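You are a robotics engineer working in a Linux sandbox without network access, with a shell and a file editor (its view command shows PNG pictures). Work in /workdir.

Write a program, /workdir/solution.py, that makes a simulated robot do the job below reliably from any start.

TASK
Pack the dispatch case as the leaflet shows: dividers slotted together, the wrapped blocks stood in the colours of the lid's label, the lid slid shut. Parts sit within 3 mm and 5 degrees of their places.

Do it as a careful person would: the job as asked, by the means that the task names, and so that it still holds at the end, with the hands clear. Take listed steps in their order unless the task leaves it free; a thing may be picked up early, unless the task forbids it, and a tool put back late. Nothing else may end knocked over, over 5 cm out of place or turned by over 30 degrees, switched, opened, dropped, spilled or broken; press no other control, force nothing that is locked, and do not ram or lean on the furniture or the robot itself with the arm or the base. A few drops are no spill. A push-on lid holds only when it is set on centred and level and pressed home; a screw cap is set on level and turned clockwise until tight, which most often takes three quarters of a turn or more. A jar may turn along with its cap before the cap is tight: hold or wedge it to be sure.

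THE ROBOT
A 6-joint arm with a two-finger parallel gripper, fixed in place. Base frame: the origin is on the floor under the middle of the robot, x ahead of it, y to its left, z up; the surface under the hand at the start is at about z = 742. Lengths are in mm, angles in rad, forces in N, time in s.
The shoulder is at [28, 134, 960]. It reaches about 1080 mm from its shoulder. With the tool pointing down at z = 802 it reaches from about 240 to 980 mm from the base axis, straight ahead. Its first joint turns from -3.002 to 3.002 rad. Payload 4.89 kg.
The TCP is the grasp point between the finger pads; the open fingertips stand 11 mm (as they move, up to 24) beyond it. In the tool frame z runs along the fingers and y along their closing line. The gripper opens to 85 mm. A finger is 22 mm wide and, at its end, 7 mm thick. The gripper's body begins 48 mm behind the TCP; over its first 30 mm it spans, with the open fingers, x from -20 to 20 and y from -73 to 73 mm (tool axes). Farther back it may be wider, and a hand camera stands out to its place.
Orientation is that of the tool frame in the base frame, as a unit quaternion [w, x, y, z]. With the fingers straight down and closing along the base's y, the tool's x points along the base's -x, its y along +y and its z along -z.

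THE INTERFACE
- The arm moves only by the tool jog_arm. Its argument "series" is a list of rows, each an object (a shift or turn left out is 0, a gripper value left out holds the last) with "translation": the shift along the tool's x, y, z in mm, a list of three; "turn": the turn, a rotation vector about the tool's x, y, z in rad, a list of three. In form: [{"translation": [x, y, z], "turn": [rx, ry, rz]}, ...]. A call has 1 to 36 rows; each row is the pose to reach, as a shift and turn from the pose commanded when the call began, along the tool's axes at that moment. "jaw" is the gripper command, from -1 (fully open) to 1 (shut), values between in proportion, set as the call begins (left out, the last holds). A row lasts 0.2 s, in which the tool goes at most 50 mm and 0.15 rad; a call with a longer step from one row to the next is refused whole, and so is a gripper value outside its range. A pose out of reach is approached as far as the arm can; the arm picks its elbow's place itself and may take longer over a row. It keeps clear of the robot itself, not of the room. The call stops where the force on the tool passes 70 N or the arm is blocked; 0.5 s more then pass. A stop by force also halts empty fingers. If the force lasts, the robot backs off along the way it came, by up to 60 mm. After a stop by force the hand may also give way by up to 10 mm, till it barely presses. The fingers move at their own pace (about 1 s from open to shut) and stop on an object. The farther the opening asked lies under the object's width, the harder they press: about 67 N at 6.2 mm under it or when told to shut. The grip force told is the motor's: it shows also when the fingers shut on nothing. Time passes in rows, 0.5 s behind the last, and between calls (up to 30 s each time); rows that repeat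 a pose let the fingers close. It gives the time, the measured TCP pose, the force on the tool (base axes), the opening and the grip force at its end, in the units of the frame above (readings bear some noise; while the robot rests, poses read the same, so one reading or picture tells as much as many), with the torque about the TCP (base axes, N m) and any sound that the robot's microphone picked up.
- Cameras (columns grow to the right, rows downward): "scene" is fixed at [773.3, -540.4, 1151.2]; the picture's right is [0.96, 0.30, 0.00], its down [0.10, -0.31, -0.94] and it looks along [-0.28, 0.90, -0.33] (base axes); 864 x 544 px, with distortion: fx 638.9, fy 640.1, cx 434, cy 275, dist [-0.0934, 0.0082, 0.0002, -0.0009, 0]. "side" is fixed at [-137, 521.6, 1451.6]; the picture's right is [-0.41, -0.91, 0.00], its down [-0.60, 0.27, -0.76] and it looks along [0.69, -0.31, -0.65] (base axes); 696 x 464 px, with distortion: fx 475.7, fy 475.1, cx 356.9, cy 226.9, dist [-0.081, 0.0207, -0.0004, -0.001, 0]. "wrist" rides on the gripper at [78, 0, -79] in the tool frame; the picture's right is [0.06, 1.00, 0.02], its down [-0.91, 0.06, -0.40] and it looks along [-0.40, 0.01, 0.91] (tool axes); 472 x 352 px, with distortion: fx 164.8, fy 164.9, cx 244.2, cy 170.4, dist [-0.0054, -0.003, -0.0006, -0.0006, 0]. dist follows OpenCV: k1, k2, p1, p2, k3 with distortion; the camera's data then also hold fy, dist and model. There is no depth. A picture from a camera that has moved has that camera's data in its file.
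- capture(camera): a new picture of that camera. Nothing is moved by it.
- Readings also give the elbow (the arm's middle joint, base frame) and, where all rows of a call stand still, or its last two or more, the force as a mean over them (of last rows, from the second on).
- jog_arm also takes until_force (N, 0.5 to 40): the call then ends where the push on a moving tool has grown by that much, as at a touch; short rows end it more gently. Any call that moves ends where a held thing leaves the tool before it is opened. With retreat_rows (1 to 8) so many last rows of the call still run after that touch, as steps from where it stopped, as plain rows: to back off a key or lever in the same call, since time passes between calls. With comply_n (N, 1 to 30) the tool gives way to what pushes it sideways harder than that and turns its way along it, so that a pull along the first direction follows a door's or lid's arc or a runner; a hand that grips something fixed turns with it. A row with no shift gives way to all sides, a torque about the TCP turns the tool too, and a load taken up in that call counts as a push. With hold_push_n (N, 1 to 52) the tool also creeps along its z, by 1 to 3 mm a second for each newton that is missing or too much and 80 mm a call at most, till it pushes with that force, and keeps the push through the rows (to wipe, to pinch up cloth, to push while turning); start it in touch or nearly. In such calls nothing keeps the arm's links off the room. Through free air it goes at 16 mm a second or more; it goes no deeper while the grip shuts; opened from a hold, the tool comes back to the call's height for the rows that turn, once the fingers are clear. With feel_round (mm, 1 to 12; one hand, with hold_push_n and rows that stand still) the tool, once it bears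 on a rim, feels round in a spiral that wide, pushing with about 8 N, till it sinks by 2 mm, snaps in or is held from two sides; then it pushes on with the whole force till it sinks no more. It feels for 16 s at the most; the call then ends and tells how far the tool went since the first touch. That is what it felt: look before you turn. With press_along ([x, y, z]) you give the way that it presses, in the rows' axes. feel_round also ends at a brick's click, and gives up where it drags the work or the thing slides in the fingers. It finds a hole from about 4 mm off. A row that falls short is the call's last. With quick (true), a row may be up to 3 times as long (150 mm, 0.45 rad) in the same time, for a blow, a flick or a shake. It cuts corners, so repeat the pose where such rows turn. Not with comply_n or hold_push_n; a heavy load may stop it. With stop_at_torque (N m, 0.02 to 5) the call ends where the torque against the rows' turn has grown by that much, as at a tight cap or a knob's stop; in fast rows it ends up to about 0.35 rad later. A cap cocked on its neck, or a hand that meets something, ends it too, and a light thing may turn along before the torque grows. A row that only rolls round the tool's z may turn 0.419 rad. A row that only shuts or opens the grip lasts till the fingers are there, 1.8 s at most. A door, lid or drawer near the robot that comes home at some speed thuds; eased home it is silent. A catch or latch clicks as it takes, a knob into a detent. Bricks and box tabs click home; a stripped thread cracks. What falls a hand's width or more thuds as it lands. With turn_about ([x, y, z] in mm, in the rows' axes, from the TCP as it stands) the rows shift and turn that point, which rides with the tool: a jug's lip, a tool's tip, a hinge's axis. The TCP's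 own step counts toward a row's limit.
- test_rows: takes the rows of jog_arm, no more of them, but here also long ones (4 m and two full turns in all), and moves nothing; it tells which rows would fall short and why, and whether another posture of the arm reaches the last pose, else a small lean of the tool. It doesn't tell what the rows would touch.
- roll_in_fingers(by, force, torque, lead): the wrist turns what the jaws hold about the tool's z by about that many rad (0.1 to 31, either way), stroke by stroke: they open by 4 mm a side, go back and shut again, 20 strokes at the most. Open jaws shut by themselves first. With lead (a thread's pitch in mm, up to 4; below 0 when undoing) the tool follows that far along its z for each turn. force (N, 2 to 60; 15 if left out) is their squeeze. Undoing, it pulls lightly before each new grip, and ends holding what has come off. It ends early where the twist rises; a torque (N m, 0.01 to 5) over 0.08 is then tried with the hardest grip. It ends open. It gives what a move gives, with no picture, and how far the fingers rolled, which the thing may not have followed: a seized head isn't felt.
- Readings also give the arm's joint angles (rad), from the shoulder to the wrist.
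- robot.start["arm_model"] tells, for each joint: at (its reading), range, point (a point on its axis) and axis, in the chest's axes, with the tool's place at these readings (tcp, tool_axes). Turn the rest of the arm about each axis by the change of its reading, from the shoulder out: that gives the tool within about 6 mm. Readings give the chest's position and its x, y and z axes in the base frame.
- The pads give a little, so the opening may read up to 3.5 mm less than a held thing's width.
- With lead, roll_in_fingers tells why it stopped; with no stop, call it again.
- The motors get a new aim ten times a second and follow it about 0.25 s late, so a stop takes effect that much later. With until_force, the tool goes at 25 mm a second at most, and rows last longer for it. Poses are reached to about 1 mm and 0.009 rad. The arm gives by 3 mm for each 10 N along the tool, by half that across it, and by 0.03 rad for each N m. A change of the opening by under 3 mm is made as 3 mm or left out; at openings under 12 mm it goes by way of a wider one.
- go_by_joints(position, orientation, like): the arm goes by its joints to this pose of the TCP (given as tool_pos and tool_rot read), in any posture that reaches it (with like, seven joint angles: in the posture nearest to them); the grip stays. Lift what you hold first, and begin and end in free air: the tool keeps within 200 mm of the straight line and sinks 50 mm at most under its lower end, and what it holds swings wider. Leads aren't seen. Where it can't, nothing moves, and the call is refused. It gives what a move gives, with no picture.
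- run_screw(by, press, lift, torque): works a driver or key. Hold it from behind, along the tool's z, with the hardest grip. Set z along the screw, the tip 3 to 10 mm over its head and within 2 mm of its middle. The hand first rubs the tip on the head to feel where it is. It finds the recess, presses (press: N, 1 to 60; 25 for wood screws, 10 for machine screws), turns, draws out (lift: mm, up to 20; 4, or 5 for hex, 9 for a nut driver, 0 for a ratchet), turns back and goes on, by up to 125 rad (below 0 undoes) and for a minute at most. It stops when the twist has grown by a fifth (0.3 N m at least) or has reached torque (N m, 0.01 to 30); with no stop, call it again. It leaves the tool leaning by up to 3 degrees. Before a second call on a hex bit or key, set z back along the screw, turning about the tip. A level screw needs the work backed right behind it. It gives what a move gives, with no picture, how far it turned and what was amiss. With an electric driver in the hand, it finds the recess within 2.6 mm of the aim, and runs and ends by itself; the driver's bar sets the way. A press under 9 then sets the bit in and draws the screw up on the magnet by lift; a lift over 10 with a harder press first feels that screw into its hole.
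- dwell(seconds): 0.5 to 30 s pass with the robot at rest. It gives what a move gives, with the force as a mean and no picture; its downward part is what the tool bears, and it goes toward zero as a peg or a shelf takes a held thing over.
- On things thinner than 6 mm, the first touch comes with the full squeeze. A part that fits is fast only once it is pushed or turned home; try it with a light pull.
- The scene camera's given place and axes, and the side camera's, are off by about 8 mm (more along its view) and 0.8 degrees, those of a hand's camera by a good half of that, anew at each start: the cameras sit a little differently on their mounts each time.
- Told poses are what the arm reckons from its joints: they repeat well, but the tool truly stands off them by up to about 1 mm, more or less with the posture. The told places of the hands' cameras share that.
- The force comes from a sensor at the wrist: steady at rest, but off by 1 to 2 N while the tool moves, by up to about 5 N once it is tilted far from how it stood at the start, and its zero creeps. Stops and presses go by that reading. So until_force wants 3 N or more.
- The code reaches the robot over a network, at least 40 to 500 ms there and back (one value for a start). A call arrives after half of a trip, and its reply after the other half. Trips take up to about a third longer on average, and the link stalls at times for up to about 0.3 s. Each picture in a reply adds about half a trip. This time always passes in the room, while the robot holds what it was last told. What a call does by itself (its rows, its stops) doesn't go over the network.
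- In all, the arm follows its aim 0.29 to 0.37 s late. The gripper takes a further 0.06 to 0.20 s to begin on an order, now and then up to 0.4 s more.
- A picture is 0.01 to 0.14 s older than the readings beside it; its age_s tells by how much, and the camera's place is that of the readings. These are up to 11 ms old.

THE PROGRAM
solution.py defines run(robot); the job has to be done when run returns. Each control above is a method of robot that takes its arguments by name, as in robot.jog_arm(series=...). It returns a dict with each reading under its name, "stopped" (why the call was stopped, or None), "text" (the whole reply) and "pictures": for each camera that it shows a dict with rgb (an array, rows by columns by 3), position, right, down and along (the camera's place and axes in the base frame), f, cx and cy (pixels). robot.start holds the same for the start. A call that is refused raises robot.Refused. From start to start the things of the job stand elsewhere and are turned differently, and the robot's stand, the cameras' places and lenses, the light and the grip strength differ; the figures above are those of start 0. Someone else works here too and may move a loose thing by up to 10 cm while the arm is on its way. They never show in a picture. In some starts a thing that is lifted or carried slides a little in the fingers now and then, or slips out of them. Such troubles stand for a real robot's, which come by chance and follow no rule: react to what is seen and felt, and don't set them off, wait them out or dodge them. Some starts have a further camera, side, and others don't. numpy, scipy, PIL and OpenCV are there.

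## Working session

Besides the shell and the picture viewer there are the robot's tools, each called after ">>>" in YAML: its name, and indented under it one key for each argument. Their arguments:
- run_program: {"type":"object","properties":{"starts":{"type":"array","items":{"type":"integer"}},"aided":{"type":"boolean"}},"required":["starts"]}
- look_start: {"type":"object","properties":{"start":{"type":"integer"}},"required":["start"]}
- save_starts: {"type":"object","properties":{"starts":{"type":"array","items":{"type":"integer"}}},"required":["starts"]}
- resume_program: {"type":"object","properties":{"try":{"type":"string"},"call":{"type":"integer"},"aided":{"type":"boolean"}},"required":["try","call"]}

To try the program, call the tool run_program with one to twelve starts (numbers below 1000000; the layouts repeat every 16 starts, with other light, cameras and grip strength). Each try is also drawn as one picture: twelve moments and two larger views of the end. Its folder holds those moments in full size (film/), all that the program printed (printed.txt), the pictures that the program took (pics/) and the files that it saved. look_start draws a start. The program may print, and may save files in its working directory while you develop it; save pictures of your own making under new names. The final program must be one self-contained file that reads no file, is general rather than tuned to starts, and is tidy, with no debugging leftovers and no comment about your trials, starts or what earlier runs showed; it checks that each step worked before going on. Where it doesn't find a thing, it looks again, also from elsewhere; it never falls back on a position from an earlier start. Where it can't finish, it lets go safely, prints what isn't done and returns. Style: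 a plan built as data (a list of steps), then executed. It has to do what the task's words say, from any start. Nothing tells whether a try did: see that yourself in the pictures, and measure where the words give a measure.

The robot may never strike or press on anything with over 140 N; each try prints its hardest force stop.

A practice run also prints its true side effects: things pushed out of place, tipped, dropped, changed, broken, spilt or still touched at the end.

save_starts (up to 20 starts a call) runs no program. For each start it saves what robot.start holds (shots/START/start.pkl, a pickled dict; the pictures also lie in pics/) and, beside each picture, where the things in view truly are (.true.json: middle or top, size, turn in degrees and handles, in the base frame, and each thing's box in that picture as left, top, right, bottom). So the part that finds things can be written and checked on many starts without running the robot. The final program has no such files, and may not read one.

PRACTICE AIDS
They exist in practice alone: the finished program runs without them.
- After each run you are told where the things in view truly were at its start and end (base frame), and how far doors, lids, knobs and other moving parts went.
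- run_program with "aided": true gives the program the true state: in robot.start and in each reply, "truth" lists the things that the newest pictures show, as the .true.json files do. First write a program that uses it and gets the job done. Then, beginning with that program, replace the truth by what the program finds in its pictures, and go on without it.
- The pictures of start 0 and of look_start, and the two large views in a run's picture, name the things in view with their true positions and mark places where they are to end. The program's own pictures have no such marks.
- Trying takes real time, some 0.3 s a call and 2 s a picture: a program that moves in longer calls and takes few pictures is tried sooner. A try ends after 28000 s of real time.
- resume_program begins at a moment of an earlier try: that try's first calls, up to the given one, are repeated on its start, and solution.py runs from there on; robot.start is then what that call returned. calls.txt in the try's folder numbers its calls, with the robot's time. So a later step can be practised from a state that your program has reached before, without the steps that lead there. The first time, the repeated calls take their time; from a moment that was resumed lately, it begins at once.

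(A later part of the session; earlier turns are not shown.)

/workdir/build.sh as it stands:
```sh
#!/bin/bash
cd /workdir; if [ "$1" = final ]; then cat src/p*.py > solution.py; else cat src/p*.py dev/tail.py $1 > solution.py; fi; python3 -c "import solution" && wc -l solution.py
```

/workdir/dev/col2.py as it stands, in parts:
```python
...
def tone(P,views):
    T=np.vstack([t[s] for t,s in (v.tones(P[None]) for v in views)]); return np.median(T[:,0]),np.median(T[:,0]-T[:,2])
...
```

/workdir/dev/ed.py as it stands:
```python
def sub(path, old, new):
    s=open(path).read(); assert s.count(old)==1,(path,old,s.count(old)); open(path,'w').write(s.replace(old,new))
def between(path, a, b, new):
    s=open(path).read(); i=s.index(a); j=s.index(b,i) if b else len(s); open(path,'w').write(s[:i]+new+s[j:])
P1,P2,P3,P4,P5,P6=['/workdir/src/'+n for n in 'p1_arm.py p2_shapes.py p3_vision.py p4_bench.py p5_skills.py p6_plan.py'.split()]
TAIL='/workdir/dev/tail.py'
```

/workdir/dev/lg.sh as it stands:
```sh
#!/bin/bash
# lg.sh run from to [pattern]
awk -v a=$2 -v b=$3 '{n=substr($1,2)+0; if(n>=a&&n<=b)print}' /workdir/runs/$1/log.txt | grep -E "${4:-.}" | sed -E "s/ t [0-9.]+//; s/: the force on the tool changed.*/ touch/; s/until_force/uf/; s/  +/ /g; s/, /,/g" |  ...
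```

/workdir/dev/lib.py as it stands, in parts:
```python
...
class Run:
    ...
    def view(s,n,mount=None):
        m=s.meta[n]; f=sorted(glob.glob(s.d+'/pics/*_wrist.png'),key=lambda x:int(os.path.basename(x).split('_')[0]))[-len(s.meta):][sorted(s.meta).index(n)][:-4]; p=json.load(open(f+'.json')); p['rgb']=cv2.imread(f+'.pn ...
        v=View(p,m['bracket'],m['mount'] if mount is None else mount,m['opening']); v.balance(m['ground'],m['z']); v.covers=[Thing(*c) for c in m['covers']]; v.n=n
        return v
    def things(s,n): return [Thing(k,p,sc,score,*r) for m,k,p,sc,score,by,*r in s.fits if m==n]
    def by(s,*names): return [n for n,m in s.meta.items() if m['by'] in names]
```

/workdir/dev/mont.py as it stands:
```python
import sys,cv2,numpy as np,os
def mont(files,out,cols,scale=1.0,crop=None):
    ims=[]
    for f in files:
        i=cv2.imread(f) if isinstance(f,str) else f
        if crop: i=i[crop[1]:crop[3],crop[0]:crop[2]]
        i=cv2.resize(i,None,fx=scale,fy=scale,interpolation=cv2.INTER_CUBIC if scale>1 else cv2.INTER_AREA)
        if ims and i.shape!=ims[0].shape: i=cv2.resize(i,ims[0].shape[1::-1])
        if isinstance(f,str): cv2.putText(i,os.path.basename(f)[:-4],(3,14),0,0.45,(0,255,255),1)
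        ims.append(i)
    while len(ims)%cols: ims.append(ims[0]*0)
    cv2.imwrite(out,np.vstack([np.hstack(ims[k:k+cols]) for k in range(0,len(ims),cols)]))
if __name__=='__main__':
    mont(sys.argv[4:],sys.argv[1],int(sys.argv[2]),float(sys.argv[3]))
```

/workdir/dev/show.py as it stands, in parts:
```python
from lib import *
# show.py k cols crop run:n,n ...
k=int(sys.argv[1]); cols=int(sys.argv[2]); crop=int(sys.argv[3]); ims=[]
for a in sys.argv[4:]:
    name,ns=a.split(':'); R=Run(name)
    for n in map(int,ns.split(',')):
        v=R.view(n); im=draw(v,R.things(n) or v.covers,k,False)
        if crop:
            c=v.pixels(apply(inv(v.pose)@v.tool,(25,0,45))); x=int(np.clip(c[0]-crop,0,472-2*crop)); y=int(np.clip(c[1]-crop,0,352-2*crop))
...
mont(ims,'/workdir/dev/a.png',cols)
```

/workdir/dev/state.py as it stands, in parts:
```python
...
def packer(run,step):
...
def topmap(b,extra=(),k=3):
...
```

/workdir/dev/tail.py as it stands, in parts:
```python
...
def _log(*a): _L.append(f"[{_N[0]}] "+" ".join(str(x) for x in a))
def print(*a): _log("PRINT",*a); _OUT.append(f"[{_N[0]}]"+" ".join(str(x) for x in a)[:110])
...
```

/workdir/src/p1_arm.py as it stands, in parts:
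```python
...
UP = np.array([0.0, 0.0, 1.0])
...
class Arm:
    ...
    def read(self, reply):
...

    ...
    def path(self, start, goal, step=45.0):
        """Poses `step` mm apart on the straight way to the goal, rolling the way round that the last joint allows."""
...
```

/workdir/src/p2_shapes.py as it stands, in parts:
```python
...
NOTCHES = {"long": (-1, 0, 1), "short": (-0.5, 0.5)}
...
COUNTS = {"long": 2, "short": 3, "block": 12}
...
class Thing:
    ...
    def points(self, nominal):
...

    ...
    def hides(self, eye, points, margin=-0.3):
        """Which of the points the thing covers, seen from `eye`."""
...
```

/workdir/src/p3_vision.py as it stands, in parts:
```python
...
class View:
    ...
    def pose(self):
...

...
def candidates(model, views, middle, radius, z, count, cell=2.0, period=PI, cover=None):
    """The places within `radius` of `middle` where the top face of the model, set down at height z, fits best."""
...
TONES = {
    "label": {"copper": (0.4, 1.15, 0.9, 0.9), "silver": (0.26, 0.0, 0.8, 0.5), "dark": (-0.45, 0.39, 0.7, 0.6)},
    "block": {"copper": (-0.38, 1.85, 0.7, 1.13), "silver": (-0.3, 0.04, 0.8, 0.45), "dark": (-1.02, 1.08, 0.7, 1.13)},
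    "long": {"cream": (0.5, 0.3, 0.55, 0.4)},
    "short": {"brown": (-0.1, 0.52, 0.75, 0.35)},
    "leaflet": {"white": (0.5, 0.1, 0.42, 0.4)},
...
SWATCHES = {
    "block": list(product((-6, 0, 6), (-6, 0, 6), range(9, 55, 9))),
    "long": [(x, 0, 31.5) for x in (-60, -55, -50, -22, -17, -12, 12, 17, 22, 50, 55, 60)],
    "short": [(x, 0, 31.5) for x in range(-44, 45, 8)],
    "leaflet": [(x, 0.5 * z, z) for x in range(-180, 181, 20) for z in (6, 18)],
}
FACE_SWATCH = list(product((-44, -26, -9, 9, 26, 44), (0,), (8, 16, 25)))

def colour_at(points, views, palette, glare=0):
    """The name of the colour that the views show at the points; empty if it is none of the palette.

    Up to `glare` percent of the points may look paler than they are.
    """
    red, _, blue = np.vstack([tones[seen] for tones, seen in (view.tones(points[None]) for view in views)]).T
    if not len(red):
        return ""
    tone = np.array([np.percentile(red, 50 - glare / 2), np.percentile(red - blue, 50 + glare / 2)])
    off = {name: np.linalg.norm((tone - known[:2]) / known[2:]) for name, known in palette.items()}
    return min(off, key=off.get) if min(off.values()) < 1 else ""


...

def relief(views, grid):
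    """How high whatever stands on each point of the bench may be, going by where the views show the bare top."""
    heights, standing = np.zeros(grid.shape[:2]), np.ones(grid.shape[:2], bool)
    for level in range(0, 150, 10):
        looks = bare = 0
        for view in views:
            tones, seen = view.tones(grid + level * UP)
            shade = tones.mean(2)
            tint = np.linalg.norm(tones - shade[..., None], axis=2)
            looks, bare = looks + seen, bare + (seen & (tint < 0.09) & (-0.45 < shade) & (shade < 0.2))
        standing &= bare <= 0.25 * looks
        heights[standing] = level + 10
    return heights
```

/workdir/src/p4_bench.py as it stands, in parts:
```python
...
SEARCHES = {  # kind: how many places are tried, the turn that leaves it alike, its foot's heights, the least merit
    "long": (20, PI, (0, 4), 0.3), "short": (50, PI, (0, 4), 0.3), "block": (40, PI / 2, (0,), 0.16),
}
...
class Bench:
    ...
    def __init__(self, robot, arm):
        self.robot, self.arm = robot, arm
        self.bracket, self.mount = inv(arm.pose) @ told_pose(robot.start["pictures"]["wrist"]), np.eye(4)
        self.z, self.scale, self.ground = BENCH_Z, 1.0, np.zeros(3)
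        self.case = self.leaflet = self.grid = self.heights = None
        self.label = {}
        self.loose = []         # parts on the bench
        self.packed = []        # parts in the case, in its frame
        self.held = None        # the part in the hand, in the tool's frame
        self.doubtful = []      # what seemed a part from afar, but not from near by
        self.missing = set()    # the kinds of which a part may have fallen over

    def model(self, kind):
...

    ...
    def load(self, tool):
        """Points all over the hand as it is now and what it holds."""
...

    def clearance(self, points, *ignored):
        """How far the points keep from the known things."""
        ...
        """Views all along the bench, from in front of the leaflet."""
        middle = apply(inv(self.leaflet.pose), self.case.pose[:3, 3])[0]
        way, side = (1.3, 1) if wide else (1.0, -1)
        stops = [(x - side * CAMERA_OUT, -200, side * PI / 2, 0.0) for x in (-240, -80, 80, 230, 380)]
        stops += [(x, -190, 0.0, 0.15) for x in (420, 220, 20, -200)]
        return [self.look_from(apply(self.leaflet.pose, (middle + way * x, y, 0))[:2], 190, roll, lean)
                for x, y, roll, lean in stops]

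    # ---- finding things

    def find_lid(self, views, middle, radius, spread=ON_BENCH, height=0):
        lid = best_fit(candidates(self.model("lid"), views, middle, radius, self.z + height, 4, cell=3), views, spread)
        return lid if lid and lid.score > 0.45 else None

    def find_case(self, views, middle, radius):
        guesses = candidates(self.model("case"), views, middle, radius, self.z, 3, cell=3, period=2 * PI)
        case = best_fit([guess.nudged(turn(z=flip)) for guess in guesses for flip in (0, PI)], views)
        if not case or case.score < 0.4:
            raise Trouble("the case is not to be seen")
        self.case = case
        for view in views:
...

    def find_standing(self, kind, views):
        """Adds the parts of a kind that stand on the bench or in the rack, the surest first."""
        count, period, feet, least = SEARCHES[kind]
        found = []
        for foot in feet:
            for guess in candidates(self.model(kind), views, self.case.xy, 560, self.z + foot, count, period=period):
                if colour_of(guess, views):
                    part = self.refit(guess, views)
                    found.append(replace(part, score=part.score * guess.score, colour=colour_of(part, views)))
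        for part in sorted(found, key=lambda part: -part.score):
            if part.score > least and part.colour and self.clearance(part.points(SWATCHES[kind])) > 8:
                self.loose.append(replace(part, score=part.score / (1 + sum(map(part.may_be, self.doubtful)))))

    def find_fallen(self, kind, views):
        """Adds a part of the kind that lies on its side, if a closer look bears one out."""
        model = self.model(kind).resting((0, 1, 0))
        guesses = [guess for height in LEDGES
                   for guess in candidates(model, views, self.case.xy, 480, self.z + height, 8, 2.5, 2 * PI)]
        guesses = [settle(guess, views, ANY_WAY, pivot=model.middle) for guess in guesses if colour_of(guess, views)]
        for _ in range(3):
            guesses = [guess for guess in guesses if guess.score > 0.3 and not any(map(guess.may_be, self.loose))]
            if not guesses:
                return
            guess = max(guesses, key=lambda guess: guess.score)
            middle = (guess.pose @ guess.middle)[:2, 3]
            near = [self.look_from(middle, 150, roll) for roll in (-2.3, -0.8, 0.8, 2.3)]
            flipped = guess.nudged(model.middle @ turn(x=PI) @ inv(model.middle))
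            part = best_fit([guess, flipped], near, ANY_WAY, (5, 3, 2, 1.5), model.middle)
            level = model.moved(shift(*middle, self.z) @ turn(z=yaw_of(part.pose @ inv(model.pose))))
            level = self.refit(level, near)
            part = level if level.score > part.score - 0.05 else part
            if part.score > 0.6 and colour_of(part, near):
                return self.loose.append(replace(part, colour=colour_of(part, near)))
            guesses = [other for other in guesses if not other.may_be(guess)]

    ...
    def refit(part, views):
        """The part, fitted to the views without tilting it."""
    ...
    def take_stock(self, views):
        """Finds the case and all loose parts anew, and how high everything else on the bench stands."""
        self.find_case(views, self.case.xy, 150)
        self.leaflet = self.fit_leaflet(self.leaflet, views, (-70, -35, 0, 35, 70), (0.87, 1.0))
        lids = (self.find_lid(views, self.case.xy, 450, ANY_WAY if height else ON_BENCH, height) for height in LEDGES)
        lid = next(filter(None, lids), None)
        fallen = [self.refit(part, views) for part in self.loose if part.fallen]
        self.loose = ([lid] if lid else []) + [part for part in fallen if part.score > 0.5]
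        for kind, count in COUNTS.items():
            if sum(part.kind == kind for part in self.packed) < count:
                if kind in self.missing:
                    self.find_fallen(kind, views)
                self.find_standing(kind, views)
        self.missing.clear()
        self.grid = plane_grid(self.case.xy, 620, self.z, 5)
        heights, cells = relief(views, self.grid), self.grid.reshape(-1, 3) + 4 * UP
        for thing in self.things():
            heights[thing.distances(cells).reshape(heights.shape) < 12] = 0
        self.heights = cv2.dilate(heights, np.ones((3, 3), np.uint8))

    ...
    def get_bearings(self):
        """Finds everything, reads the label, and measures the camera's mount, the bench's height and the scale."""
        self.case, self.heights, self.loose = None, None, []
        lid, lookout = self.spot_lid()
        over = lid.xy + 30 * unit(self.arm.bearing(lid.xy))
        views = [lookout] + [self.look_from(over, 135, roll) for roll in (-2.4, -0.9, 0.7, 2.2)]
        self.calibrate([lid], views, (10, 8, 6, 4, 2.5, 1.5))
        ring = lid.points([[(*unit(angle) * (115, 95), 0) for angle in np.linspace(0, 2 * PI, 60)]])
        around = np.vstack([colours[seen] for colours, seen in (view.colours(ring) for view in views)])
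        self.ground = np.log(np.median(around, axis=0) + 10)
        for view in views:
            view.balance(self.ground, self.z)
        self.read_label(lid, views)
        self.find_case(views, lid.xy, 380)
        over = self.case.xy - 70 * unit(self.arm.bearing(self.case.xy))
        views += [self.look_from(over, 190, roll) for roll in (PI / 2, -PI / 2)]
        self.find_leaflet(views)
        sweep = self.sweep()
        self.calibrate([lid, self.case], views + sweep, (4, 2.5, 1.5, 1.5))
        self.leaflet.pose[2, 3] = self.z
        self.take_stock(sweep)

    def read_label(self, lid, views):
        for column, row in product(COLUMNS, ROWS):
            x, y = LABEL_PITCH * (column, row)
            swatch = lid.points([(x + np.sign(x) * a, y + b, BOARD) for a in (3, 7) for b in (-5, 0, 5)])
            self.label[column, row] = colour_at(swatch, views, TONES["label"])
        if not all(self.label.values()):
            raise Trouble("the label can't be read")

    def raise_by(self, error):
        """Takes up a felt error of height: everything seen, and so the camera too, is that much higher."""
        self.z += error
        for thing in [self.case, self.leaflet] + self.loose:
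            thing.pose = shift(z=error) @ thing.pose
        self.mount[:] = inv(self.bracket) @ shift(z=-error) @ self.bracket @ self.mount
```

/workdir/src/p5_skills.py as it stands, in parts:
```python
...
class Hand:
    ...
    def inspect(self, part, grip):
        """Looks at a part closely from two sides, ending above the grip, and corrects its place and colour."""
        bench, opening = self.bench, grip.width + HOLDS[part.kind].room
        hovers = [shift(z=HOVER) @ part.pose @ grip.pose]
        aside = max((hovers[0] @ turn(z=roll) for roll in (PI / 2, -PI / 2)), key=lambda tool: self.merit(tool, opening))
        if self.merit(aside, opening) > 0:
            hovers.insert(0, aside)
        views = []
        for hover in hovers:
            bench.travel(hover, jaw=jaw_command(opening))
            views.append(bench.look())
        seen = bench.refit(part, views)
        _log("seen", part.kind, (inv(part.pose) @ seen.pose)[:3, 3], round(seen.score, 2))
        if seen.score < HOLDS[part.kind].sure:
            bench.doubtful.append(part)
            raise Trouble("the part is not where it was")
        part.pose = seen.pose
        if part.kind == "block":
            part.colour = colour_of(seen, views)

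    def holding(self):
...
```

```bash
cd /workdir; dev/lg.sh 023_start12 0 160 "^\[[0-9]*\]  +(short|long)|TRUTH.*divider" 110 | cut -c1-75| paste - - | head -22; cd dev; python3 show.py 2 2 0 023_start12:127,275,277,44; cat col.py
```

```text
[0] TRUTH long divider [356.0,533.0,753.0] -39.0 [737.0,770.0]	[0] TRUTH long divider [378.0,559.0,753.0] -39.0 [737.0,770.0]
[0] TRUTH short divider [291.0,453.0,753.0] -39.0 [737.0,770.0]	[0] TRUTH short divider [312.0,480.0,753.0] -39.0 [737.0,770.0]
[0] TRUTH short divider [334.0,506.0,753.0] -39.0 [737.0,770.0]	[32] long cream [355.71 532.68 737.01] 140.7 1.0 0.63
[32] long cream [377.55 559.2 736.84] 140.6 1.0 0.62	[32] long cream [298.64 490.73 736.86] 140.7 1.0 0.34
[32] long cream [320.84 517.1 736.48] 140.6 1.0 0.33	[32] short brown [290.51 453.18 737.17] 140.6 1.0 0.52
[53] long cream [355.77 532.52 736.91] 140.6 1.0 0.64	[53] long cream [377.5 559.17 736.71] 140.6 1.0 0.63
[53] long cream [298.53 490.72 736.95] 140.6 1.0 0.35	[53] long cream [320.67 517.07 736.5 ] 140.6 1.0 0.33
[53] short brown [290.53 453.1 737.16] 140.5 1.0 0.52	[53] short brown [790.2 137.5 729.46] 29.8 1.0 0.31
[66] TRUTH long divider [377.0,559.0,773.0] -39.0 [757.0,789.0]	[67] TRUTH long divider [626.0,457.0,847.0] -31.0 [830.0,863.0]
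[69] TRUTH long divider [626.0,457.0,838.0] -31.0 [822.0,854.0]	[72] TRUTH long divider [626.0,457.0,827.0] -31.0 [811.0,843.0]
[73] TRUTH long divider [626.0,457.0,815.0] -31.0 [799.0,831.0]	[74] TRUTH long divider [625.0,457.0,768.0] -31.0 [752.0,784.0]
[75] TRUTH long divider [625.0,457.0,757.0] -31.0 [741.0,773.0]	[89] TRUTH long divider [355.0,532.0,773.0] -39.0 [757.0,789.0]
[90] TRUTH long divider [608.0,427.0,847.0] -31.0 [830.0,863.0]	[92] TRUTH long divider [607.0,427.0,836.0] -31.0 [820.0,853.0]
[94] TRUTH long divider [607.0,427.0,827.0] -31.0 [810.0,843.0]	[95] TRUTH long divider [607.0,427.0,815.0] -31.0 [799.0,832.0]
[96] TRUTH long divider [607.0,427.0,767.0] -31.0 [751.0,784.0]	[97] TRUTH long divider [607.0,427.0,757.0] -31.0 [741.0,773.0]
[111] TRUTH short divider [290.0,453.0,774.0] -39.0 [758.0,790.0]	[112] TRUTH short divider [587.0,460.0,847.0] 59.0 [831.0,863.0]
[114] TRUTH short divider [587.0,460.0,837.0] 59.0 [821.0,854.0]	[116] TRUTH short divider [587.0,460.0,828.0] 59.0 [811.0,844.0]
[117] TRUTH short divider [587.0,460.0,816.0] 59.0 [799.0,832.0]	[118] TRUTH short divider [586.0,460.0,768.0] 59.0 [752.0,785.0]
[119] TRUTH short divider [587.0,460.0,757.0] 59.0 [741.0,773.0]	[152] short brown [311.87 479.8 736.48] 140.7 1.0 0.6
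[152] short brown [333.69 506.39 736.63] 140.7 1.0 0.56	[152] short brown [803.54 145.5 729.02] 29.8 1.0 0.3
[160] TRUTH short divider [312.0,479.0,773.0] -39.0 [757.0,790.0]	
from lib import *
import re
# collect colour samples: survey (first 9-view sweep) and hover pairs
data=[]
for d in sorted(sum((glob.glob(f'/workdir/runs/{a}_start*') for a in sys.argv[1:]),[])):
    R=Run(os.path.basename(d)); L=open(d+'/log.txt').read().split('\n')
    tr=[(l.split()[2],np.array(eval(l[l.index('[',3):l.index(']',5)+1]))) for l in L if l.startswith('[0] TRUTH') and 'block' in l]
    i=[k for k,l in enumerate(L) if 'STOCK' in l][0]; n0=int(L[i][1:L[i].index(']')]); sc=float(L[i].split('scale')[1].split()[0]); B=[]
    for l in L[i+1:i+40]:
        w=l.split()
        if not re.match(r'\[\d+\]      ',l): break
        v=[float(x) for x in re.findall(r'-?\d+\.?\d*',l.split(']',1)[1])]
        B.append(Thing(w[1],shift(*v[:3])@turn(z=np.radians(v[3])),sc,v[-1],w[2]))
    case=B[0]; B=[b for b in B if b.kind=='block'][:12]
    for b in B:
        t=[c for c,p in tr if np.linalg.norm(p[:2]-b.xy)<8]; b.colour=t[0] if t else ('silver' if b.colour=='silver' else 'copper')
    V=[R.view(n) for n in sorted(R.meta) if n<=n0][-9:]
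    def samples(b,views,others):
        out=[]
        P=b.points(list(product((-6,0,6),(-6,0,6),(8,16,24,32,40,48,54))))
        for v in views:
            t,s=v.tones(P[None]); s=s[0]; eye=v.pose[:3,3]; hid=np.zeros(len(P),bool)
            for o in others:
                if np.linalg.norm(o.xy-b.xy)>15: hid|=o.hides(eye,P,1.0)
            out.append((v.colours(P[None])[0][0][s],hid[s],v.ground))
        return out
    for b in B: data.append((os.path.basename(d),'survey',b.colour,b.xy,samples(b,V,B+[case])))
    hs=R.by('take','inspect'); left=list(B)
    for a,c in zip(hs,hs[1:]):
        if c-a>3: continue
        va,vc=R.view(a),R.view(c); tip=apply(vc.tool,(0,0,24))
        b=min(left,key=lambda b:np.linalg.norm(b.xy-tip[:2]),default=None)
        if b and np.linalg.norm(b.xy-tip[:2])<8:
            data.append((os.path.basename(d),'hover',b.colour,b.xy,samples(b,[va,vc],left+[case]))); left.remove(b)
pickle.dump(data,open('col.pkl','wb')); print(len(data))Traceback (most recent call last):
  File "/workdir/dev/show.py", line 7, in <module>
    v=R.view(n); im=draw(v,R.things(n) or v.covers,k,False)
  File "/workdir/dev/lib.py", line 30, in view
    m=s.meta[n]; f=sorted(glob.glob(s.d+'/pics/*_wrist.png'),key=lambda x:int(os.path.basename(x).split('_')[0]))[-len(s.meta):][sorted(s.meta).index(n)][:-4]; p=json.load(open(f+'.json')); p['rgb']=cv2.imread(f+'.png')[...,::-1]
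      ~~~~~~^^^
KeyError: 44
```

View /workdir/dev/a.png

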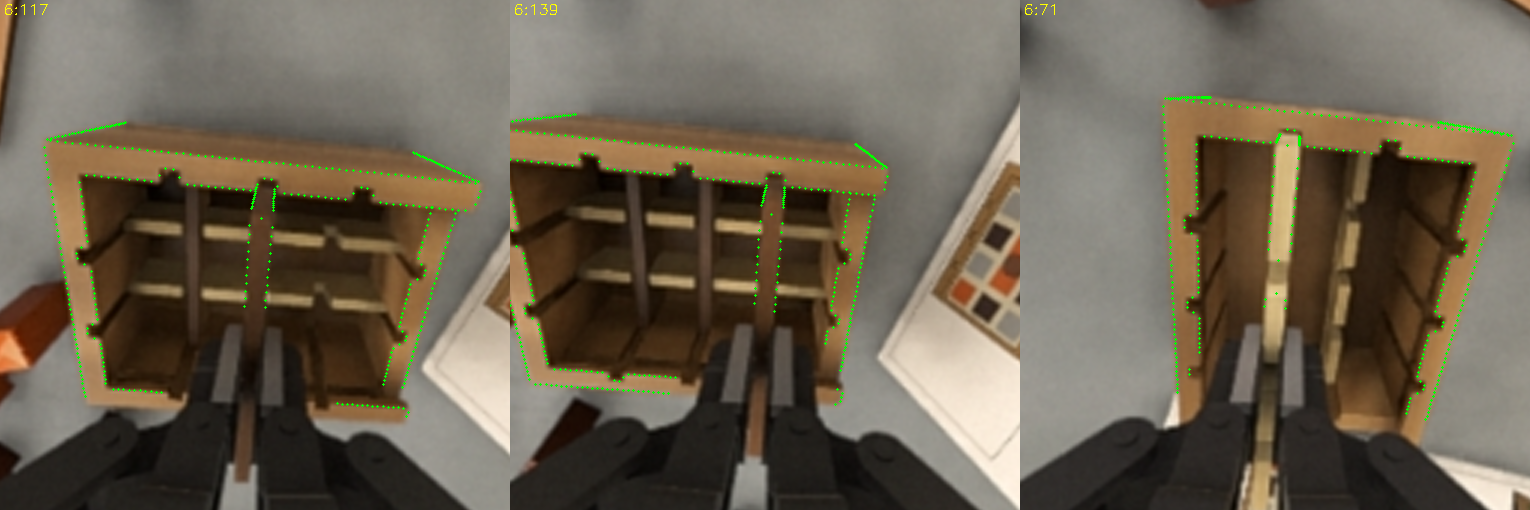

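```bash
cd /workdir/dev; python3 show.py 2 2 0 023_start12:127,275,277,45; cat col2.py colplot.py
```

```text
from lib import *
import re,collections
F=collections.defaultdict(list)
def tone(P,views):
    T=np.vstack([t[s] for t,s in (v.tones(P[None]) for v in views)]); return np.median(T[:,0]),np.median(T[:,0]-T[:,2])
for d in sorted(sum((glob.glob(f'/workdir/runs/{a}_start*') for a in sys.argv[1:]),[])):
    R=Run(os.path.basename(d)); L=open(d+'/log.txt').read().split('\n')
    i=[k for k,l in enumerate(L) if 'STOCK' in l][0]; n0=int(L[i][1:L[i].index(']')]); sc=float(L[i].split('scale')[1].split()[0]); B=[]
    for l in L[i+1:i+40]:
        w=l.split()
        if not re.match(r'\[\d+\]      ',l): break
        v=[float(x) for x in re.findall(r'-?\d+\.?\d*',l.split(']',1)[1])]
        B.append(Thing(w[1],shift(*v[:3])@turn(z=np.radians(v[3])),sc,v[-1],w[2]))
    mount=R.meta[min(n for n in R.meta if n>n0)]['mount']
    V=[R.view(n,mount) for n in sorted(R.meta) if n<=n0]; g=R.meta[max(R.meta)]['ground']
    for v in V: v.balance(g,B[0].pose[2,3])
    lid=[b for b in B if b.kind=='lid'][0]
    for (row,column),c in zip(product(ROWS,COLUMNS),'csdsdccdsdsc'):
        x, y = LABEL_PITCH * (column, row)
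        F['label '+c].append(tone(lid.points([(x + np.sign(x) * a, y + b, BOARD) for a in (3, 7) for b in (-5, 0, 5)]),V[-16:-11]))
    for k,n in (('long',2),('short',3),('leaflet',1)):
        for b in [b for b in B if b.kind==k][:n]: F[k].append(tone(b.points(SWATCHES[k]),V[-9:] if k!='leaflet' else V[-16:-9]))
    for k,n in (('long',2),('short',3)):
        for b in [b for b in B if b.kind==k][:n]: F[k+' face'].append(tone(b.points(FACE_SWATCH),V[-9:]))
for k,v in F.items(): print(k,len(v),np.min(v,0),np.mean(v,0),np.max(v,0))
from lib import *
data=pickle.load(open('col.pkl','rb'))
def feats(s,mode):
    T=np.vstack([(np.log(c+10)-g) for c,h,g in s]); r,g,b=T.T; R,G,B=np.exp(T).T
    if mode==0: return np.median(r),np.median(r-b)
    if mode==1: return np.median(r),np.percentile(r-b,75)
    if mode==2: return np.percentile(r,25),np.percentile(r-b,75)
    return np.percentile(r,12),np.percentile(r-b,85)
ims=[]
for mode in range(4):
    im=np.full((480,480,3),255,'u1')
    for k in np.arange(-3,3.1,.5):
        cv2.line(im,(int(340+k*150),0),(int(340+k*150),480),(220,)*3 if k else (150,)*3); cv2.line(im,(0,int(420-k*150)),(480,int(420-k*150)),(220,)*3 if k else (150,)*3)
    F={}
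    for run,kind,col,xy,s in data:
        x,y=feats(s,mode); F.setdefault(col,[]).append((x,y)); cv2.circle(im,(int(340+x*150),int(420-y*150)),3,{'copper':(0,120,255),'dark':(0,0,0),'silver':(200,100,100)}[col],-1 if kind=='hover' else 1)
    ims.append(im)
    c,d=np.array(F['copper']),np.array(F['dark'])
    print(mode,c.mean(0),d.mean(0),np.mean(F['silver'],0),[(w,round((c@(w,1)).min(),2),round((d@(w,1)).max(),2)) for w in (0,.5,1,1.5)])
mont(ims,'a.png',2)
```

View /workdir/dev/a.png

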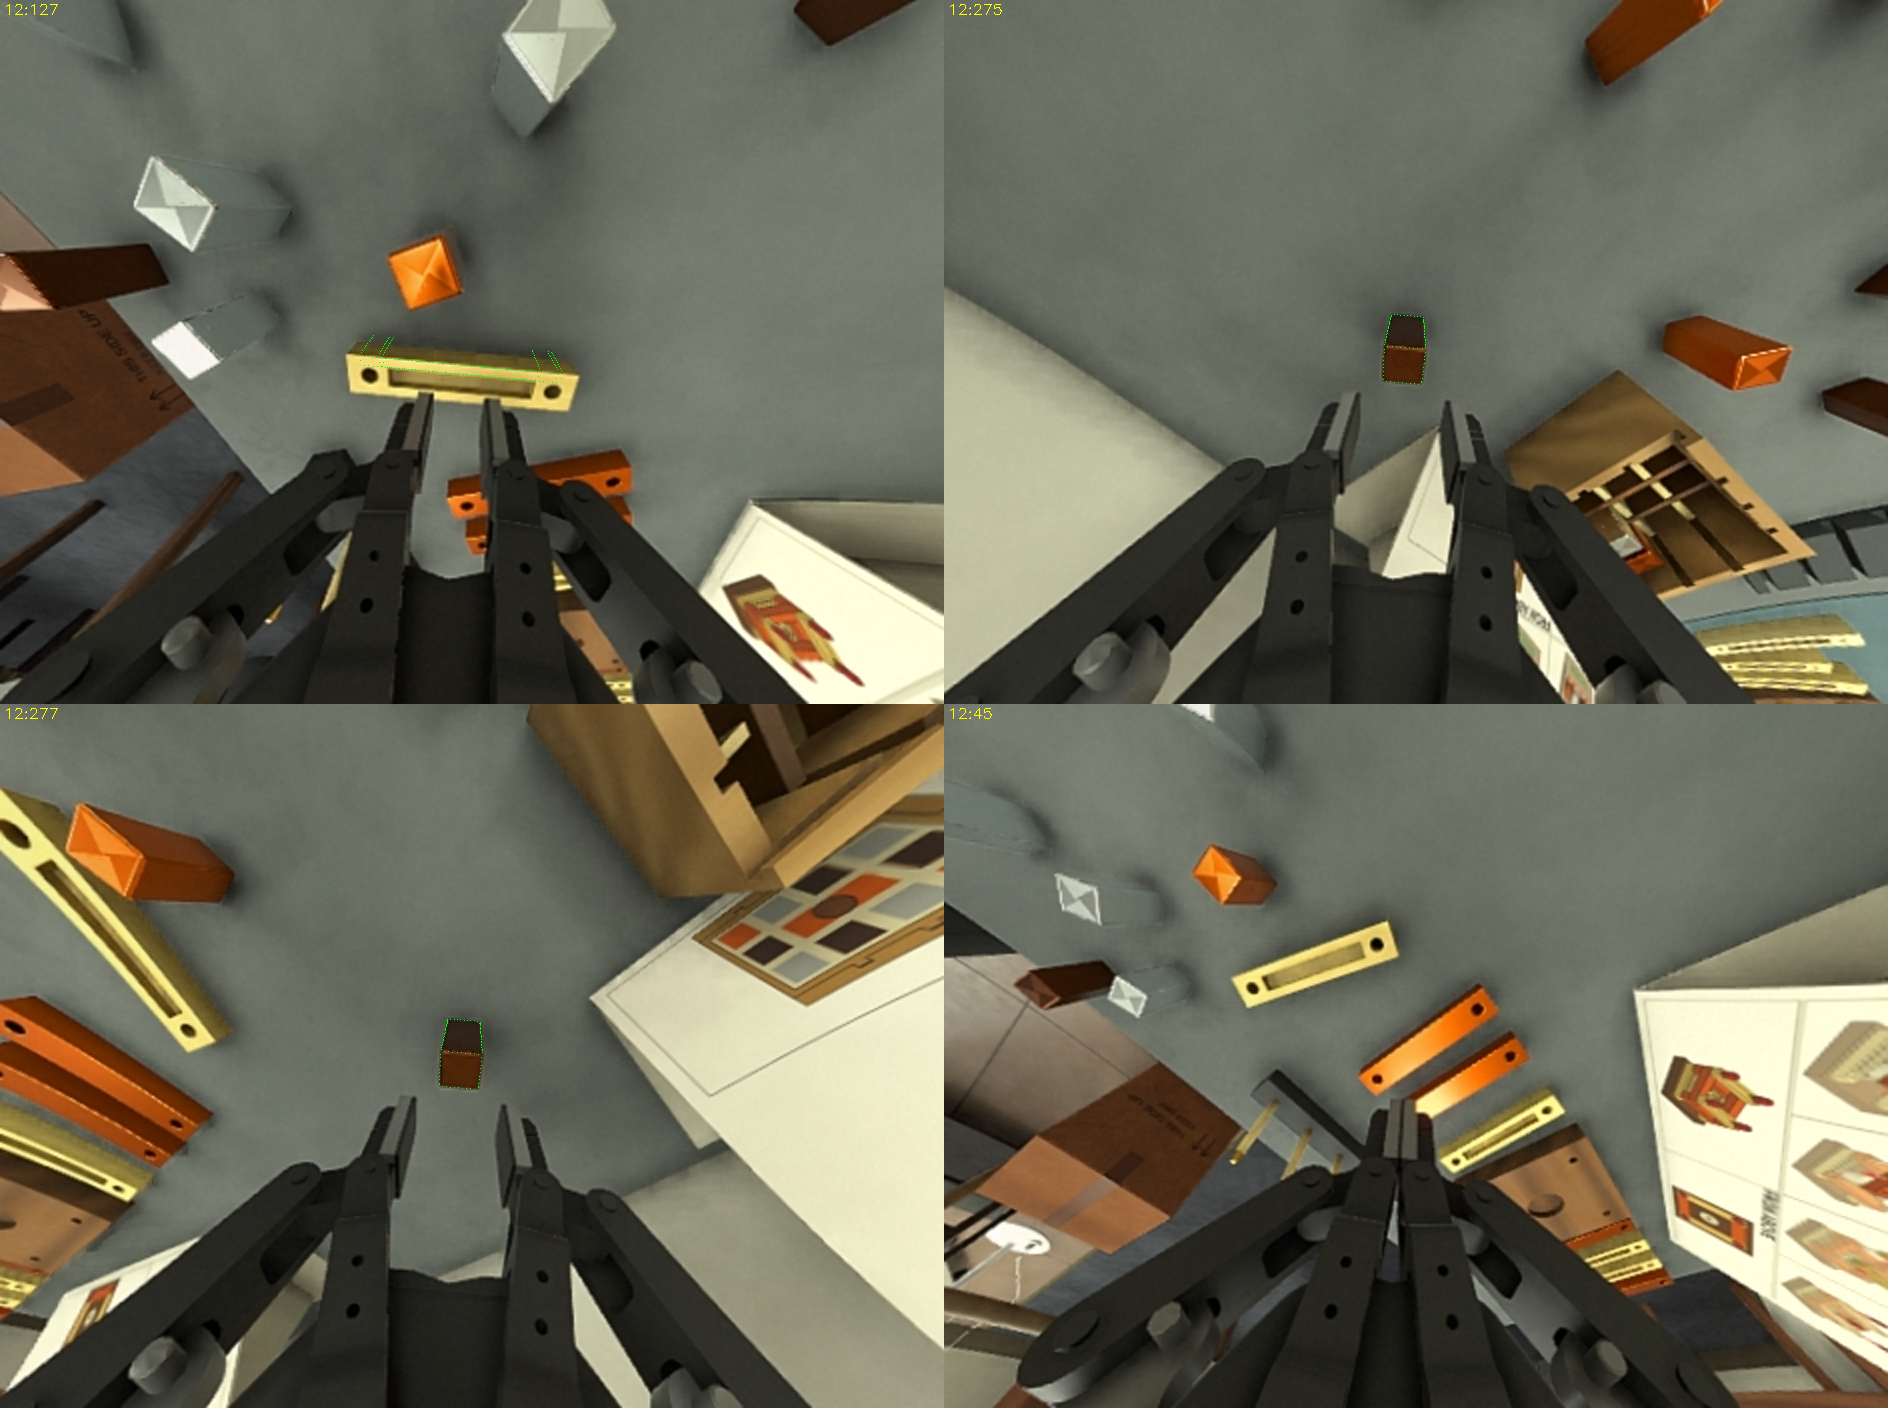

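```bash
cd /workdir/dev; python3 col.py 017 018 019 022 023 2>&1 | tail -3; cat > col3.py <<'EOF'
from lib import *
import collections
data=pickle.load(open('col.pkl','rb'))
def feats(s,mode):
    T=np.vstack([(np.log(c+10)-g)[~h if mode>=4 else slice(None)] for c,h,g in s]); r,g,b=T.T
    mode%=4
    if mode==0: return np.median(r),np.median(r-b)
    if mode==1: return np.median(r),np.percentile(r-b,75)
    if mode==2: return np.percentile(r,25),np.percentile(r-b,75)
D=collections.defaultdict(lambda:collections.defaultdict(list))
mode=int(sys.argv[1])
for run,kind,col,xy,s in data: D[run][kind,col].append(feats(s,mode))
for run,d in D.items():
    f=lambda k,c,i:'%5.2f %5.2f'%(min(x[i] for x in d[k,c]),max(x[i] for x in d[k,c])) if d[k,c] else ' '*11
    print(run[:3],run[9:].ljust(3),' | '.join(' '.join(f(k,c,i) for i in (0,1)) for k,c in (('survey','dark'),('survey','copper'),('survey','silver'),('hover','dark'),('hover','copper'))))
EOF
python3 col3.py 2
```

```text
    s.d=f'/workdir/runs/{name}'; s.meta,s.fits=pickle.load(open(s.d+'/views.pkl','rb'))
                                                           ~~~~^^^^^^^^^^^^^^^^^^^^^^^
FileNotFoundError: [Errno 2] No such file or directory: '/workdir/runs/017_start4/views.pkl'
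018 0   -0.99 -0.95  1.05  1.07 | -0.36 -0.29  1.75  1.81 | -0.28 -0.22 -0.03  0.01 |                         |                        
018 1   -0.88 -0.76  1.15  1.23 | -0.20 -0.11  2.02  2.36 | -0.19 -0.10  0.03  0.08 |                         |                        
018 4   -1.20 -1.07  1.21  1.32 | -0.53 -0.40  2.32  2.45 | -0.42 -0.38  0.00  0.11 |                         |                        
018 7   -0.86 -0.75  1.25  1.37 | -0.15 -0.08  2.11  2.32 | -0.12 -0.05 -0.01  0.02 |                         |                        
019 10  -1.00 -0.95  1.02  1.13 | -0.40 -0.28  1.72  2.08 | -0.39 -0.16 -0.01  0.06 | -1.10 -0.93  1.17  1.21 | -0.39 -0.34  1.53  2.31
019 11  -1.04 -0.95  0.84  0.94 | -0.33 -0.23  1.52  1.65 | -0.24 -0.15 -0.02  0.02 | -0.94 -0.86  0.98  1.01 | -0.39 -0.25  1.68  1.75
019 2   -1.08 -0.94  1.05  1.12 | -0.41 -0.26  1.80  1.96 | -0.40 -0.25  0.02  0.10 | -0.99 -0.90  1.14  1.23 | -0.45 -0.32  2.17  2.28
019 3   -1.19 -1.09  0.87  1.11 | -0.45 -0.37  1.67  1.89 | -0.51 -0.27  0.02  0.05 | -1.21 -0.99  1.07  1.17 | -0.45 -0.40  1.92  2.14
019 5   -1.10 -1.04  0.99  1.19 | -0.40 -0.30  1.89  2.19 | -0.43 -0.22  0.04  0.10 | -1.18 -0.94  1.22  1.32 | -0.39 -0.32  2.23  2.38
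019 6   -1.25 -1.14  0.94  1.04 | -0.51 -0.46  1.59  1.73 | -0.43 -0.31  0.02  0.03 | -1.14 -1.01  1.04  1.11 | -0.51 -0.41  1.89  1.96
019 8   -1.27 -1.03  0.91  1.10 | -0.56 -0.27  1.79  2.07 | -0.56 -0.26  0.03  0.12 |                         |                        
019 9   -1.17 -1.06  0.90  1.12 | -0.45 -0.32  1.94  2.18 | -0.41 -0.27  0.02  0.08 | -1.13 -1.06  1.17  1.24 | -0.50 -0.44  2.36  2.58
022 35  -1.28 -1.12  0.77  0.93 | -0.46 -0.35  1.31  1.53 | -0.53 -0.33  0.05  0.07 | -1.27 -1.02  0.90  1.03 | -0.54 -0.46  1.51  1.61
022 37  -1.24 -1.17  0.92  1.07 | -0.53 -0.42  1.69  1.85 | -0.62 -0.40  0.00  0.02 | -1.27 -1.16  1.07  1.16 | -0.53 -0.46  1.83  1.92
022 6   -1.26 -1.14  0.94  1.04 | -0.51 -0.47  1.59  1.73 | -0.44 -0.31  0.02  0.03 |                         |                        
022 8   -1.26 -1.04  0.89  1.11 | -0.58 -0.26  1.78  2.05 | -0.57 -0.26  0.01  0.12 | -1.14 -1.05  1.12  1.17 | -0.43 -0.38  2.09  2.20
```

```bash
cd /workdir/dev; python3 col.py 018 019 022 023 2>&1 | tail -1; python3 col3.py 2 | tail -4; cat >> col3.py <<'EOF'
print()
for run,d in D.items():
    C={c:np.median(d['survey',c],0) for c in ('dark','copper','silver')}
    def m(k):
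        out=[]
        for c in C:
            for x in d[k,c]:
                o={n:np.linalg.norm((x-C[n])/TONES['block'][n][2:]) for n in C}
                out.append((o[c]/min(v for n,v in o.items() if n!=c),o[c]))
        return np.max(out,0) if out else ''
    print(run[9:],m('survey'),m('hover'),end='; ')
EOF
python3 col3.py 2 | tail -1
```

```text
375
023 12  -0.84 -0.74  1.24  1.38 | -0.12 -0.00  2.29  2.49 | -0.10 -0.07 -0.02  0.02 | -0.78 -0.68  1.35  1.49 | -0.11 -0.10  2.81  2.81
023 35  -1.28 -1.12  0.79  0.94 | -0.45 -0.35  1.33  1.54 | -0.54 -0.32  0.05  0.08 | -1.25 -1.04  0.89  1.00 | -0.54 -0.46  1.53  1.63
023 6   -1.26 -1.14  0.95  1.03 | -0.51 -0.47  1.60  1.70 | -0.46 -0.32  0.02  0.02 |                         |                        
023 8   -1.26 -1.04  0.90  1.11 | -0.58 -0.26  1.77  2.04 | -0.57 -0.27  0.01  0.11 |                         |                        
0 [0.08 0.09] ; 1 [0.2  0.24] ; 4 [0.14 0.18] ; 7 [0.13 0.16] ; 10 [0.16 0.21] [0.35 0.38]; 11 [0.1  0.11] [0.22 0.21]; 2 [0.16 0.17] [0.21 0.3 ]; 3 [0.14 0.19] [0.25 0.26]; 5 [0.16 0.2 ] [0.22 0.26]; 6 [0.09 0.1 ] [0.34 0.3 ]; 8 [0.24 0.35] ; 9 [0.12 0.17] [0.3 0.5]; 35 [0.12 0.15] [0.24 0.23]; 37 [0.19 0.23] [0.22 0.26]; 6 [0.09 0.12] ; 8 [0.25 0.36] [0.18 0.25]; 12 [0.12 0.16] [0.22 0.36]; 35 [0.13 0.15] [0.2 0.2]; 6 [0.1  0.14] ; 8 [0.24 0.34] ; 
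```

```bash
cd /workdir/dev; python3 col2.py 018 019 022 023
```

```text
label c 80 [0.17 0.68] [0.4  1.21] [0.69 1.58]
label s 80 [ 0.04 -0.04] [ 0.27 -0.  ] [0.5  0.02]
label d 80 [-0.7   0.32] [-0.45  0.39] [-0.18  0.49]
long 40 [0.25 0.12] [0.51 0.32] [0.77 0.45]
short 57 [-0.33  0.38] [-0.05  0.51] [0.29 0.67]
leaflet 20 [0.15 0.06] [0.34 0.12] [0.6  0.28]
long face 40 [-0.33  0.31] [-0.01  0.43] [0.34 0.55]
short face 57 [-1.01  0.38] [-0.42  0.53] [0.12 0.72]
```

```bash
cd /workdir/dev; cp -r ../src ../old/src_023; cat > e1.py <<'EOF'
from ed import *
between(P3,'def colour_at(','def relief(','''def tone_at(points, views, glare=0):
    """The red and the red over blue that the views show at the points, of which `glare` percent may look too pale."""
    red, _, blue = np.vstack([tones[seen] for tones, seen in (view.tones(points[None]) for view in views)]).T
    if not len(red):
        return np.full(2, np.inf)
    return np.array([np.percentile(red, 50 - glare / 2), np.percentile(red - blue, 50 + glare / 2)])


def tone_of(thing, views):
    swatch = FACE_SWATCH if thing.fallen and thing.kind in NOTCHES else SWATCHES[thing.kind]
    return tone_at(thing.points(swatch), views, 50 if thing.kind == "block" else 0)


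def colour_name(tone, palette):
    """The colour of the palette that a tone is nearest to; empty if it is near none."""
    off = {name: np.linalg.norm((tone - known[:2]) / known[2:]) for name, known in palette.items()}
    return min(off, key=off.get) if min(off.values()) < 1 else ""


''')
sub(P3,'''"block": {"copper": (-0.38, 1.85, 0.7, 1.13), "silver": (-0.3, 0.04, 0.8, 0.45), "dark": (-1.02, 1.08, 0.7, 1.13)},''',
 '''"block": {"copper": (-0.33, 1.95, 0.8, 1.2), "silver": (-0.3, 0.04, 0.8, 0.45), "dark": (-1.02, 1.08, 0.8, 1.2)},''')
sub(P4,'''        self.label = {}
''','''        self.palettes, self.label = dict(TONES), {}
''')
sub(P4,'''    # ---- finding things
''','''    # ---- finding things

    def colour_of(self, thing, views):
        return colour_name(tone_of(thing, views), self.palettes[thing.kind]) if thing.kind in SWATCHES else ""
''')
s=open(P4).read(); import re
s=re.sub(r'(?<!def )(?<![\w.])colour_of\(','self.colour_of(',s); open(P4,'w').write(s)
sub(P4,'colour_at(swatch, views, TONES["label"])','colour_name(tone_at(swatch, views), TONES["label"])')
between(P4,'    def find_standing(','    def find_fallen(','''    def find_standing(self, kinds, views):
        """Adds the parts of these kinds that stand on the bench or in the rack, the surest first."""
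        found = []
        for kind in kinds:
            count, period, feet, least = SEARCHES[kind]
            for foot in feet:
                for guess in candidates(self.model(kind), views, self.case.xy, 560, self.z + foot, count, period=period):
                    if self.colour_of(guess, views):
                        part = self.refit(guess, views)
                        if part.score * guess.score > least and abs(part.pose[2, 3] - guess.pose[2, 3]) < 3:
                            found.append(replace(part, score=part.score * guess.score, colour=self.colour_of(part, views)))
        for part in sorted(found, key=lambda part: -part.score):
            if part.colour and self.clearance(part.points(SWATCHES[part.kind])) > 8:
                self.loose.append(replace(part, score=part.score / (1 + sum(map(part.may_be, self.doubtful)))))

''')
sub(P4,'''        for kind, count in COUNTS.items():
            if sum(part.kind == kind for part in self.packed) < count:
                if kind in self.missing:
                    self.find_fallen(kind, views)
                self.find_standing(kind, views)
        self.missing.clear()
''','''        wanted = [kind for kind, count in COUNTS.items() if sum(part.kind == kind for part in self.packed) < count]
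        for kind in self.missing.intersection(wanted):
            self.find_fallen(kind, views)
        self.missing.clear()
        self.find_standing(wanted, views)
''')
sub(P4,'''        self.take_stock(sweep)

''','''        self.take_stock(sweep)
        self.learn_wrappers(sweep)

''')
sub(P4,'''    def raise_by(''','''    def learn_wrappers(self, views):
        """Measures how the wrappers look in this light: from silver over dark to copper they are ever redder."""
        palette = TONES["block"]
        names = np.array(sorted(self.label.values(), key=lambda name: palette[name][1]))
        blocks = [part for part in self.loose if part.kind == "block"]
        if len(blocks) >= len(names):
            tones = np.array(sorted((tone_of(block, views) for block in blocks[:len(names)]), key=lambda tone: tone[1]))
            self.palettes["block"] = {name: (*np.median(tones[names == name], axis=0), *palette[name][2:])
                                      for name in set(self.label.values())}
            for block in blocks:
                block.colour = self.colour_of(block, views)

    def raise_by(''')
sub(P5,'''        part.pose = seen.pose
        if part.kind == "block":
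            part.colour = colour_of(seen, views)
''','''        part.pose, part.colour = seen.pose, bench.colour_of(seen, views)
        part.kind in SWATCHES and _log("tone", part.kind, tone_of(seen, views), part.colour)
''')
EOF
python3 e1.py; cat > col4.py <<'EOF'
from lib import *
import collections
F=collections.defaultdict(list)
for d in sorted(sum((glob.glob(f'/workdir/runs/{a}_start*') for a in sys.argv[1:]),[])):
    R=Run(os.path.basename(d)); hs=R.by('take','inspect')
    for a,c in zip(hs,hs[1:]):
        if c-a>3: continue
        ts=[t for t in R.things(c) if t.kind in NOTCHES]
        if ts:
            t=max(ts,key=lambda t:t.score); x=(*tone_of(t,[R.view(a),R.view(c)]),t.score)
            if t.score<.8 or t.fallen: print(d[-11:],c,t.kind,t.fallen,np.array(x))
            else: F[t.kind].append(x)
for k,v in F.items(): print(k,len(v),np.min(v,0),np.mean(v,0),np.max(v,0))
EOF
python3 col4.py 019 020 021 022 023
```

```text
Traceback (most recent call last):
  File "/workdir/dev/col4.py", line 5, in <module>
    R=Run(os.path.basename(d)); hs=R.by('take','inspect')
  File "/workdir/dev/lib.py", line 28, in __init__
    s.d=f'/workdir/runs/{name}'; s.meta,s.fits=pickle.load(open(s.d+'/views.pkl','rb'))
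                                                           ~~~~^^^^^^^^^^^^^^^^^^^^^^^
FileNotFoundError: [Errno 2] No such file or directory: '/workdir/runs/020_start24/views.pkl'
```

```bash
cd /workdir/dev; python3 col4.py 018 019 022 023
```

```text
/022_start6 114 long True [0.39 0.39 0.79]
/022_start6 151 long True [0.37 0.39 0.81]
/022_start6 165 long True [0.02 0.37 0.15]
/022_start8 87 short False [-0.29  0.55  0.8 ]
023_start12 129 short False [0.12 0.34 0.69]
long 17 [0.3  0.35 0.89] [0.47 0.42 0.91] [0.72 0.49 0.95]
short 20 [-0.43  0.49  0.81] [-0.21  0.6   0.87] [0.18 0.76 0.92]
```

```bash
cd /workdir; grep -n "learn_wrappers\|def tone_at\|def find_standing" src/*.py; ./build.sh && wc -l solution.py; ls runs | tail -2; cat dev/t13.py
```

```text
src/p3_vision.py:284:def tone_at(points, views, glare=0):
src/p4_bench.py:167:    def find_standing(self, kinds, views):
src/p4_bench.py:283:        self.learn_wrappers(sweep)
src/p4_bench.py:293:    def learn_wrappers(self, views):
1707 solution.py
1707 solution.py
023_start6
023_start8
import glob,re,sys,numpy as np
for d in sorted(sum((glob.glob(f'/workdir/runs/{a}_start*') for a in sys.argv[1:]),[])):
    L=open(d+'/log.txt').read().split('\n'); out=[]
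    for i,l in enumerate(L):
        if 'STOCK' in l:
            c={}
            for m in L[i+1:]:
                w=m.split()
                if not re.match(r'\[\d+\]      ',m): break
                c.setdefault(w[1],[]).append(float(w[-1]))
            out.append(l.split()[0]+' '+' '.join(f"{k}:{len(v)}{v[-2:]}" for k,v in c.items() if k in('long','short','block')))
    dw=[float(l.split()[-1]) for l in L if '] dwell' in l]; m=np.array(dw[:len(dw)//3*3]).reshape(-1,3).mean(1) if dw else [0]
    print(d[-11:],*out[:2],'| sq',np.sort(m)[:3].round(2))
```

```bash
cd /workdir/dev; cat > e2.py <<'EOF'
from ed import *
sub(P3,'"long": {"cream": (0.5, 0.3, 0.55, 0.4)},','"long": {"cream": (0.5, 0.33, 0.55, 0.42)},')
sub(P3,'"short": {"brown": (-0.1, 0.52, 0.75, 0.35)},','"short": {"brown": (-0.1, 0.56, 0.75, 0.38)},')
sub(P3,'def relief(views, grid):','def relief(views, grid, cover):')
sub(P3,'''            tones, seen = view.tones(grid + level * UP)
''','''            tones, seen = view.tones(grid + level * UP)
            seen[standing & seen] = ~cover.hides(view.pose[:3, 3], grid[standing & seen] + level * UP, 3.0)
''')
sub(P4,'relief(views, self.grid)','relief(views, self.grid, self.case)')
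EOF
python3 e2.py; cat > t16.py <<'EOF'
from state import *
ims=[]
for run,step,n0 in (('023_start35','slide',759),('023_start8','long divider 2',167),('023_start6','short divider 3',177),('023_start12','long divider 1',53)):
    p=packer(run,step); b=p.bench; R=Run(run); b.palettes=dict(TONES)
    V=[R.view(n) for n in sorted(R.meta) if n<=n0][-9:]
    t=time.time(); b.loose=[]; b.take_stock(V); print(run,round(time.time()-t),[(t.kind[0]+t.colour[:2],round(t.score,2)) for t in b.loose if t.kind!='block'],sum(t.kind=='block' for t in b.loose))
    ims.append(topmap(b,k=4)[250:750,200:800])
mont(ims,'a.png',2)
EOF
python3 t16.py 2>&1 | sed 's/np.float64//g'
```

```text
023_start35 9 [('l', (0.91))] 0
023_start8 22 [('l', (0.92)), ('lcr', (0.54)), ('sbr', (0.53)), ('sbr', (0.49)), ('sbr', (0.49))] 4
023_start6 14 [('l', (0.91)), ('sbr', (0.32)), ('sbr', (0.32))] 12
023_start12 19 [('l', (0.92)), ('lcr', (0.64)), ('sbr', (0.63)), ('lcr', (0.62)), ('sbr', (0.58)), ('sbr', (0.52))] 13
```

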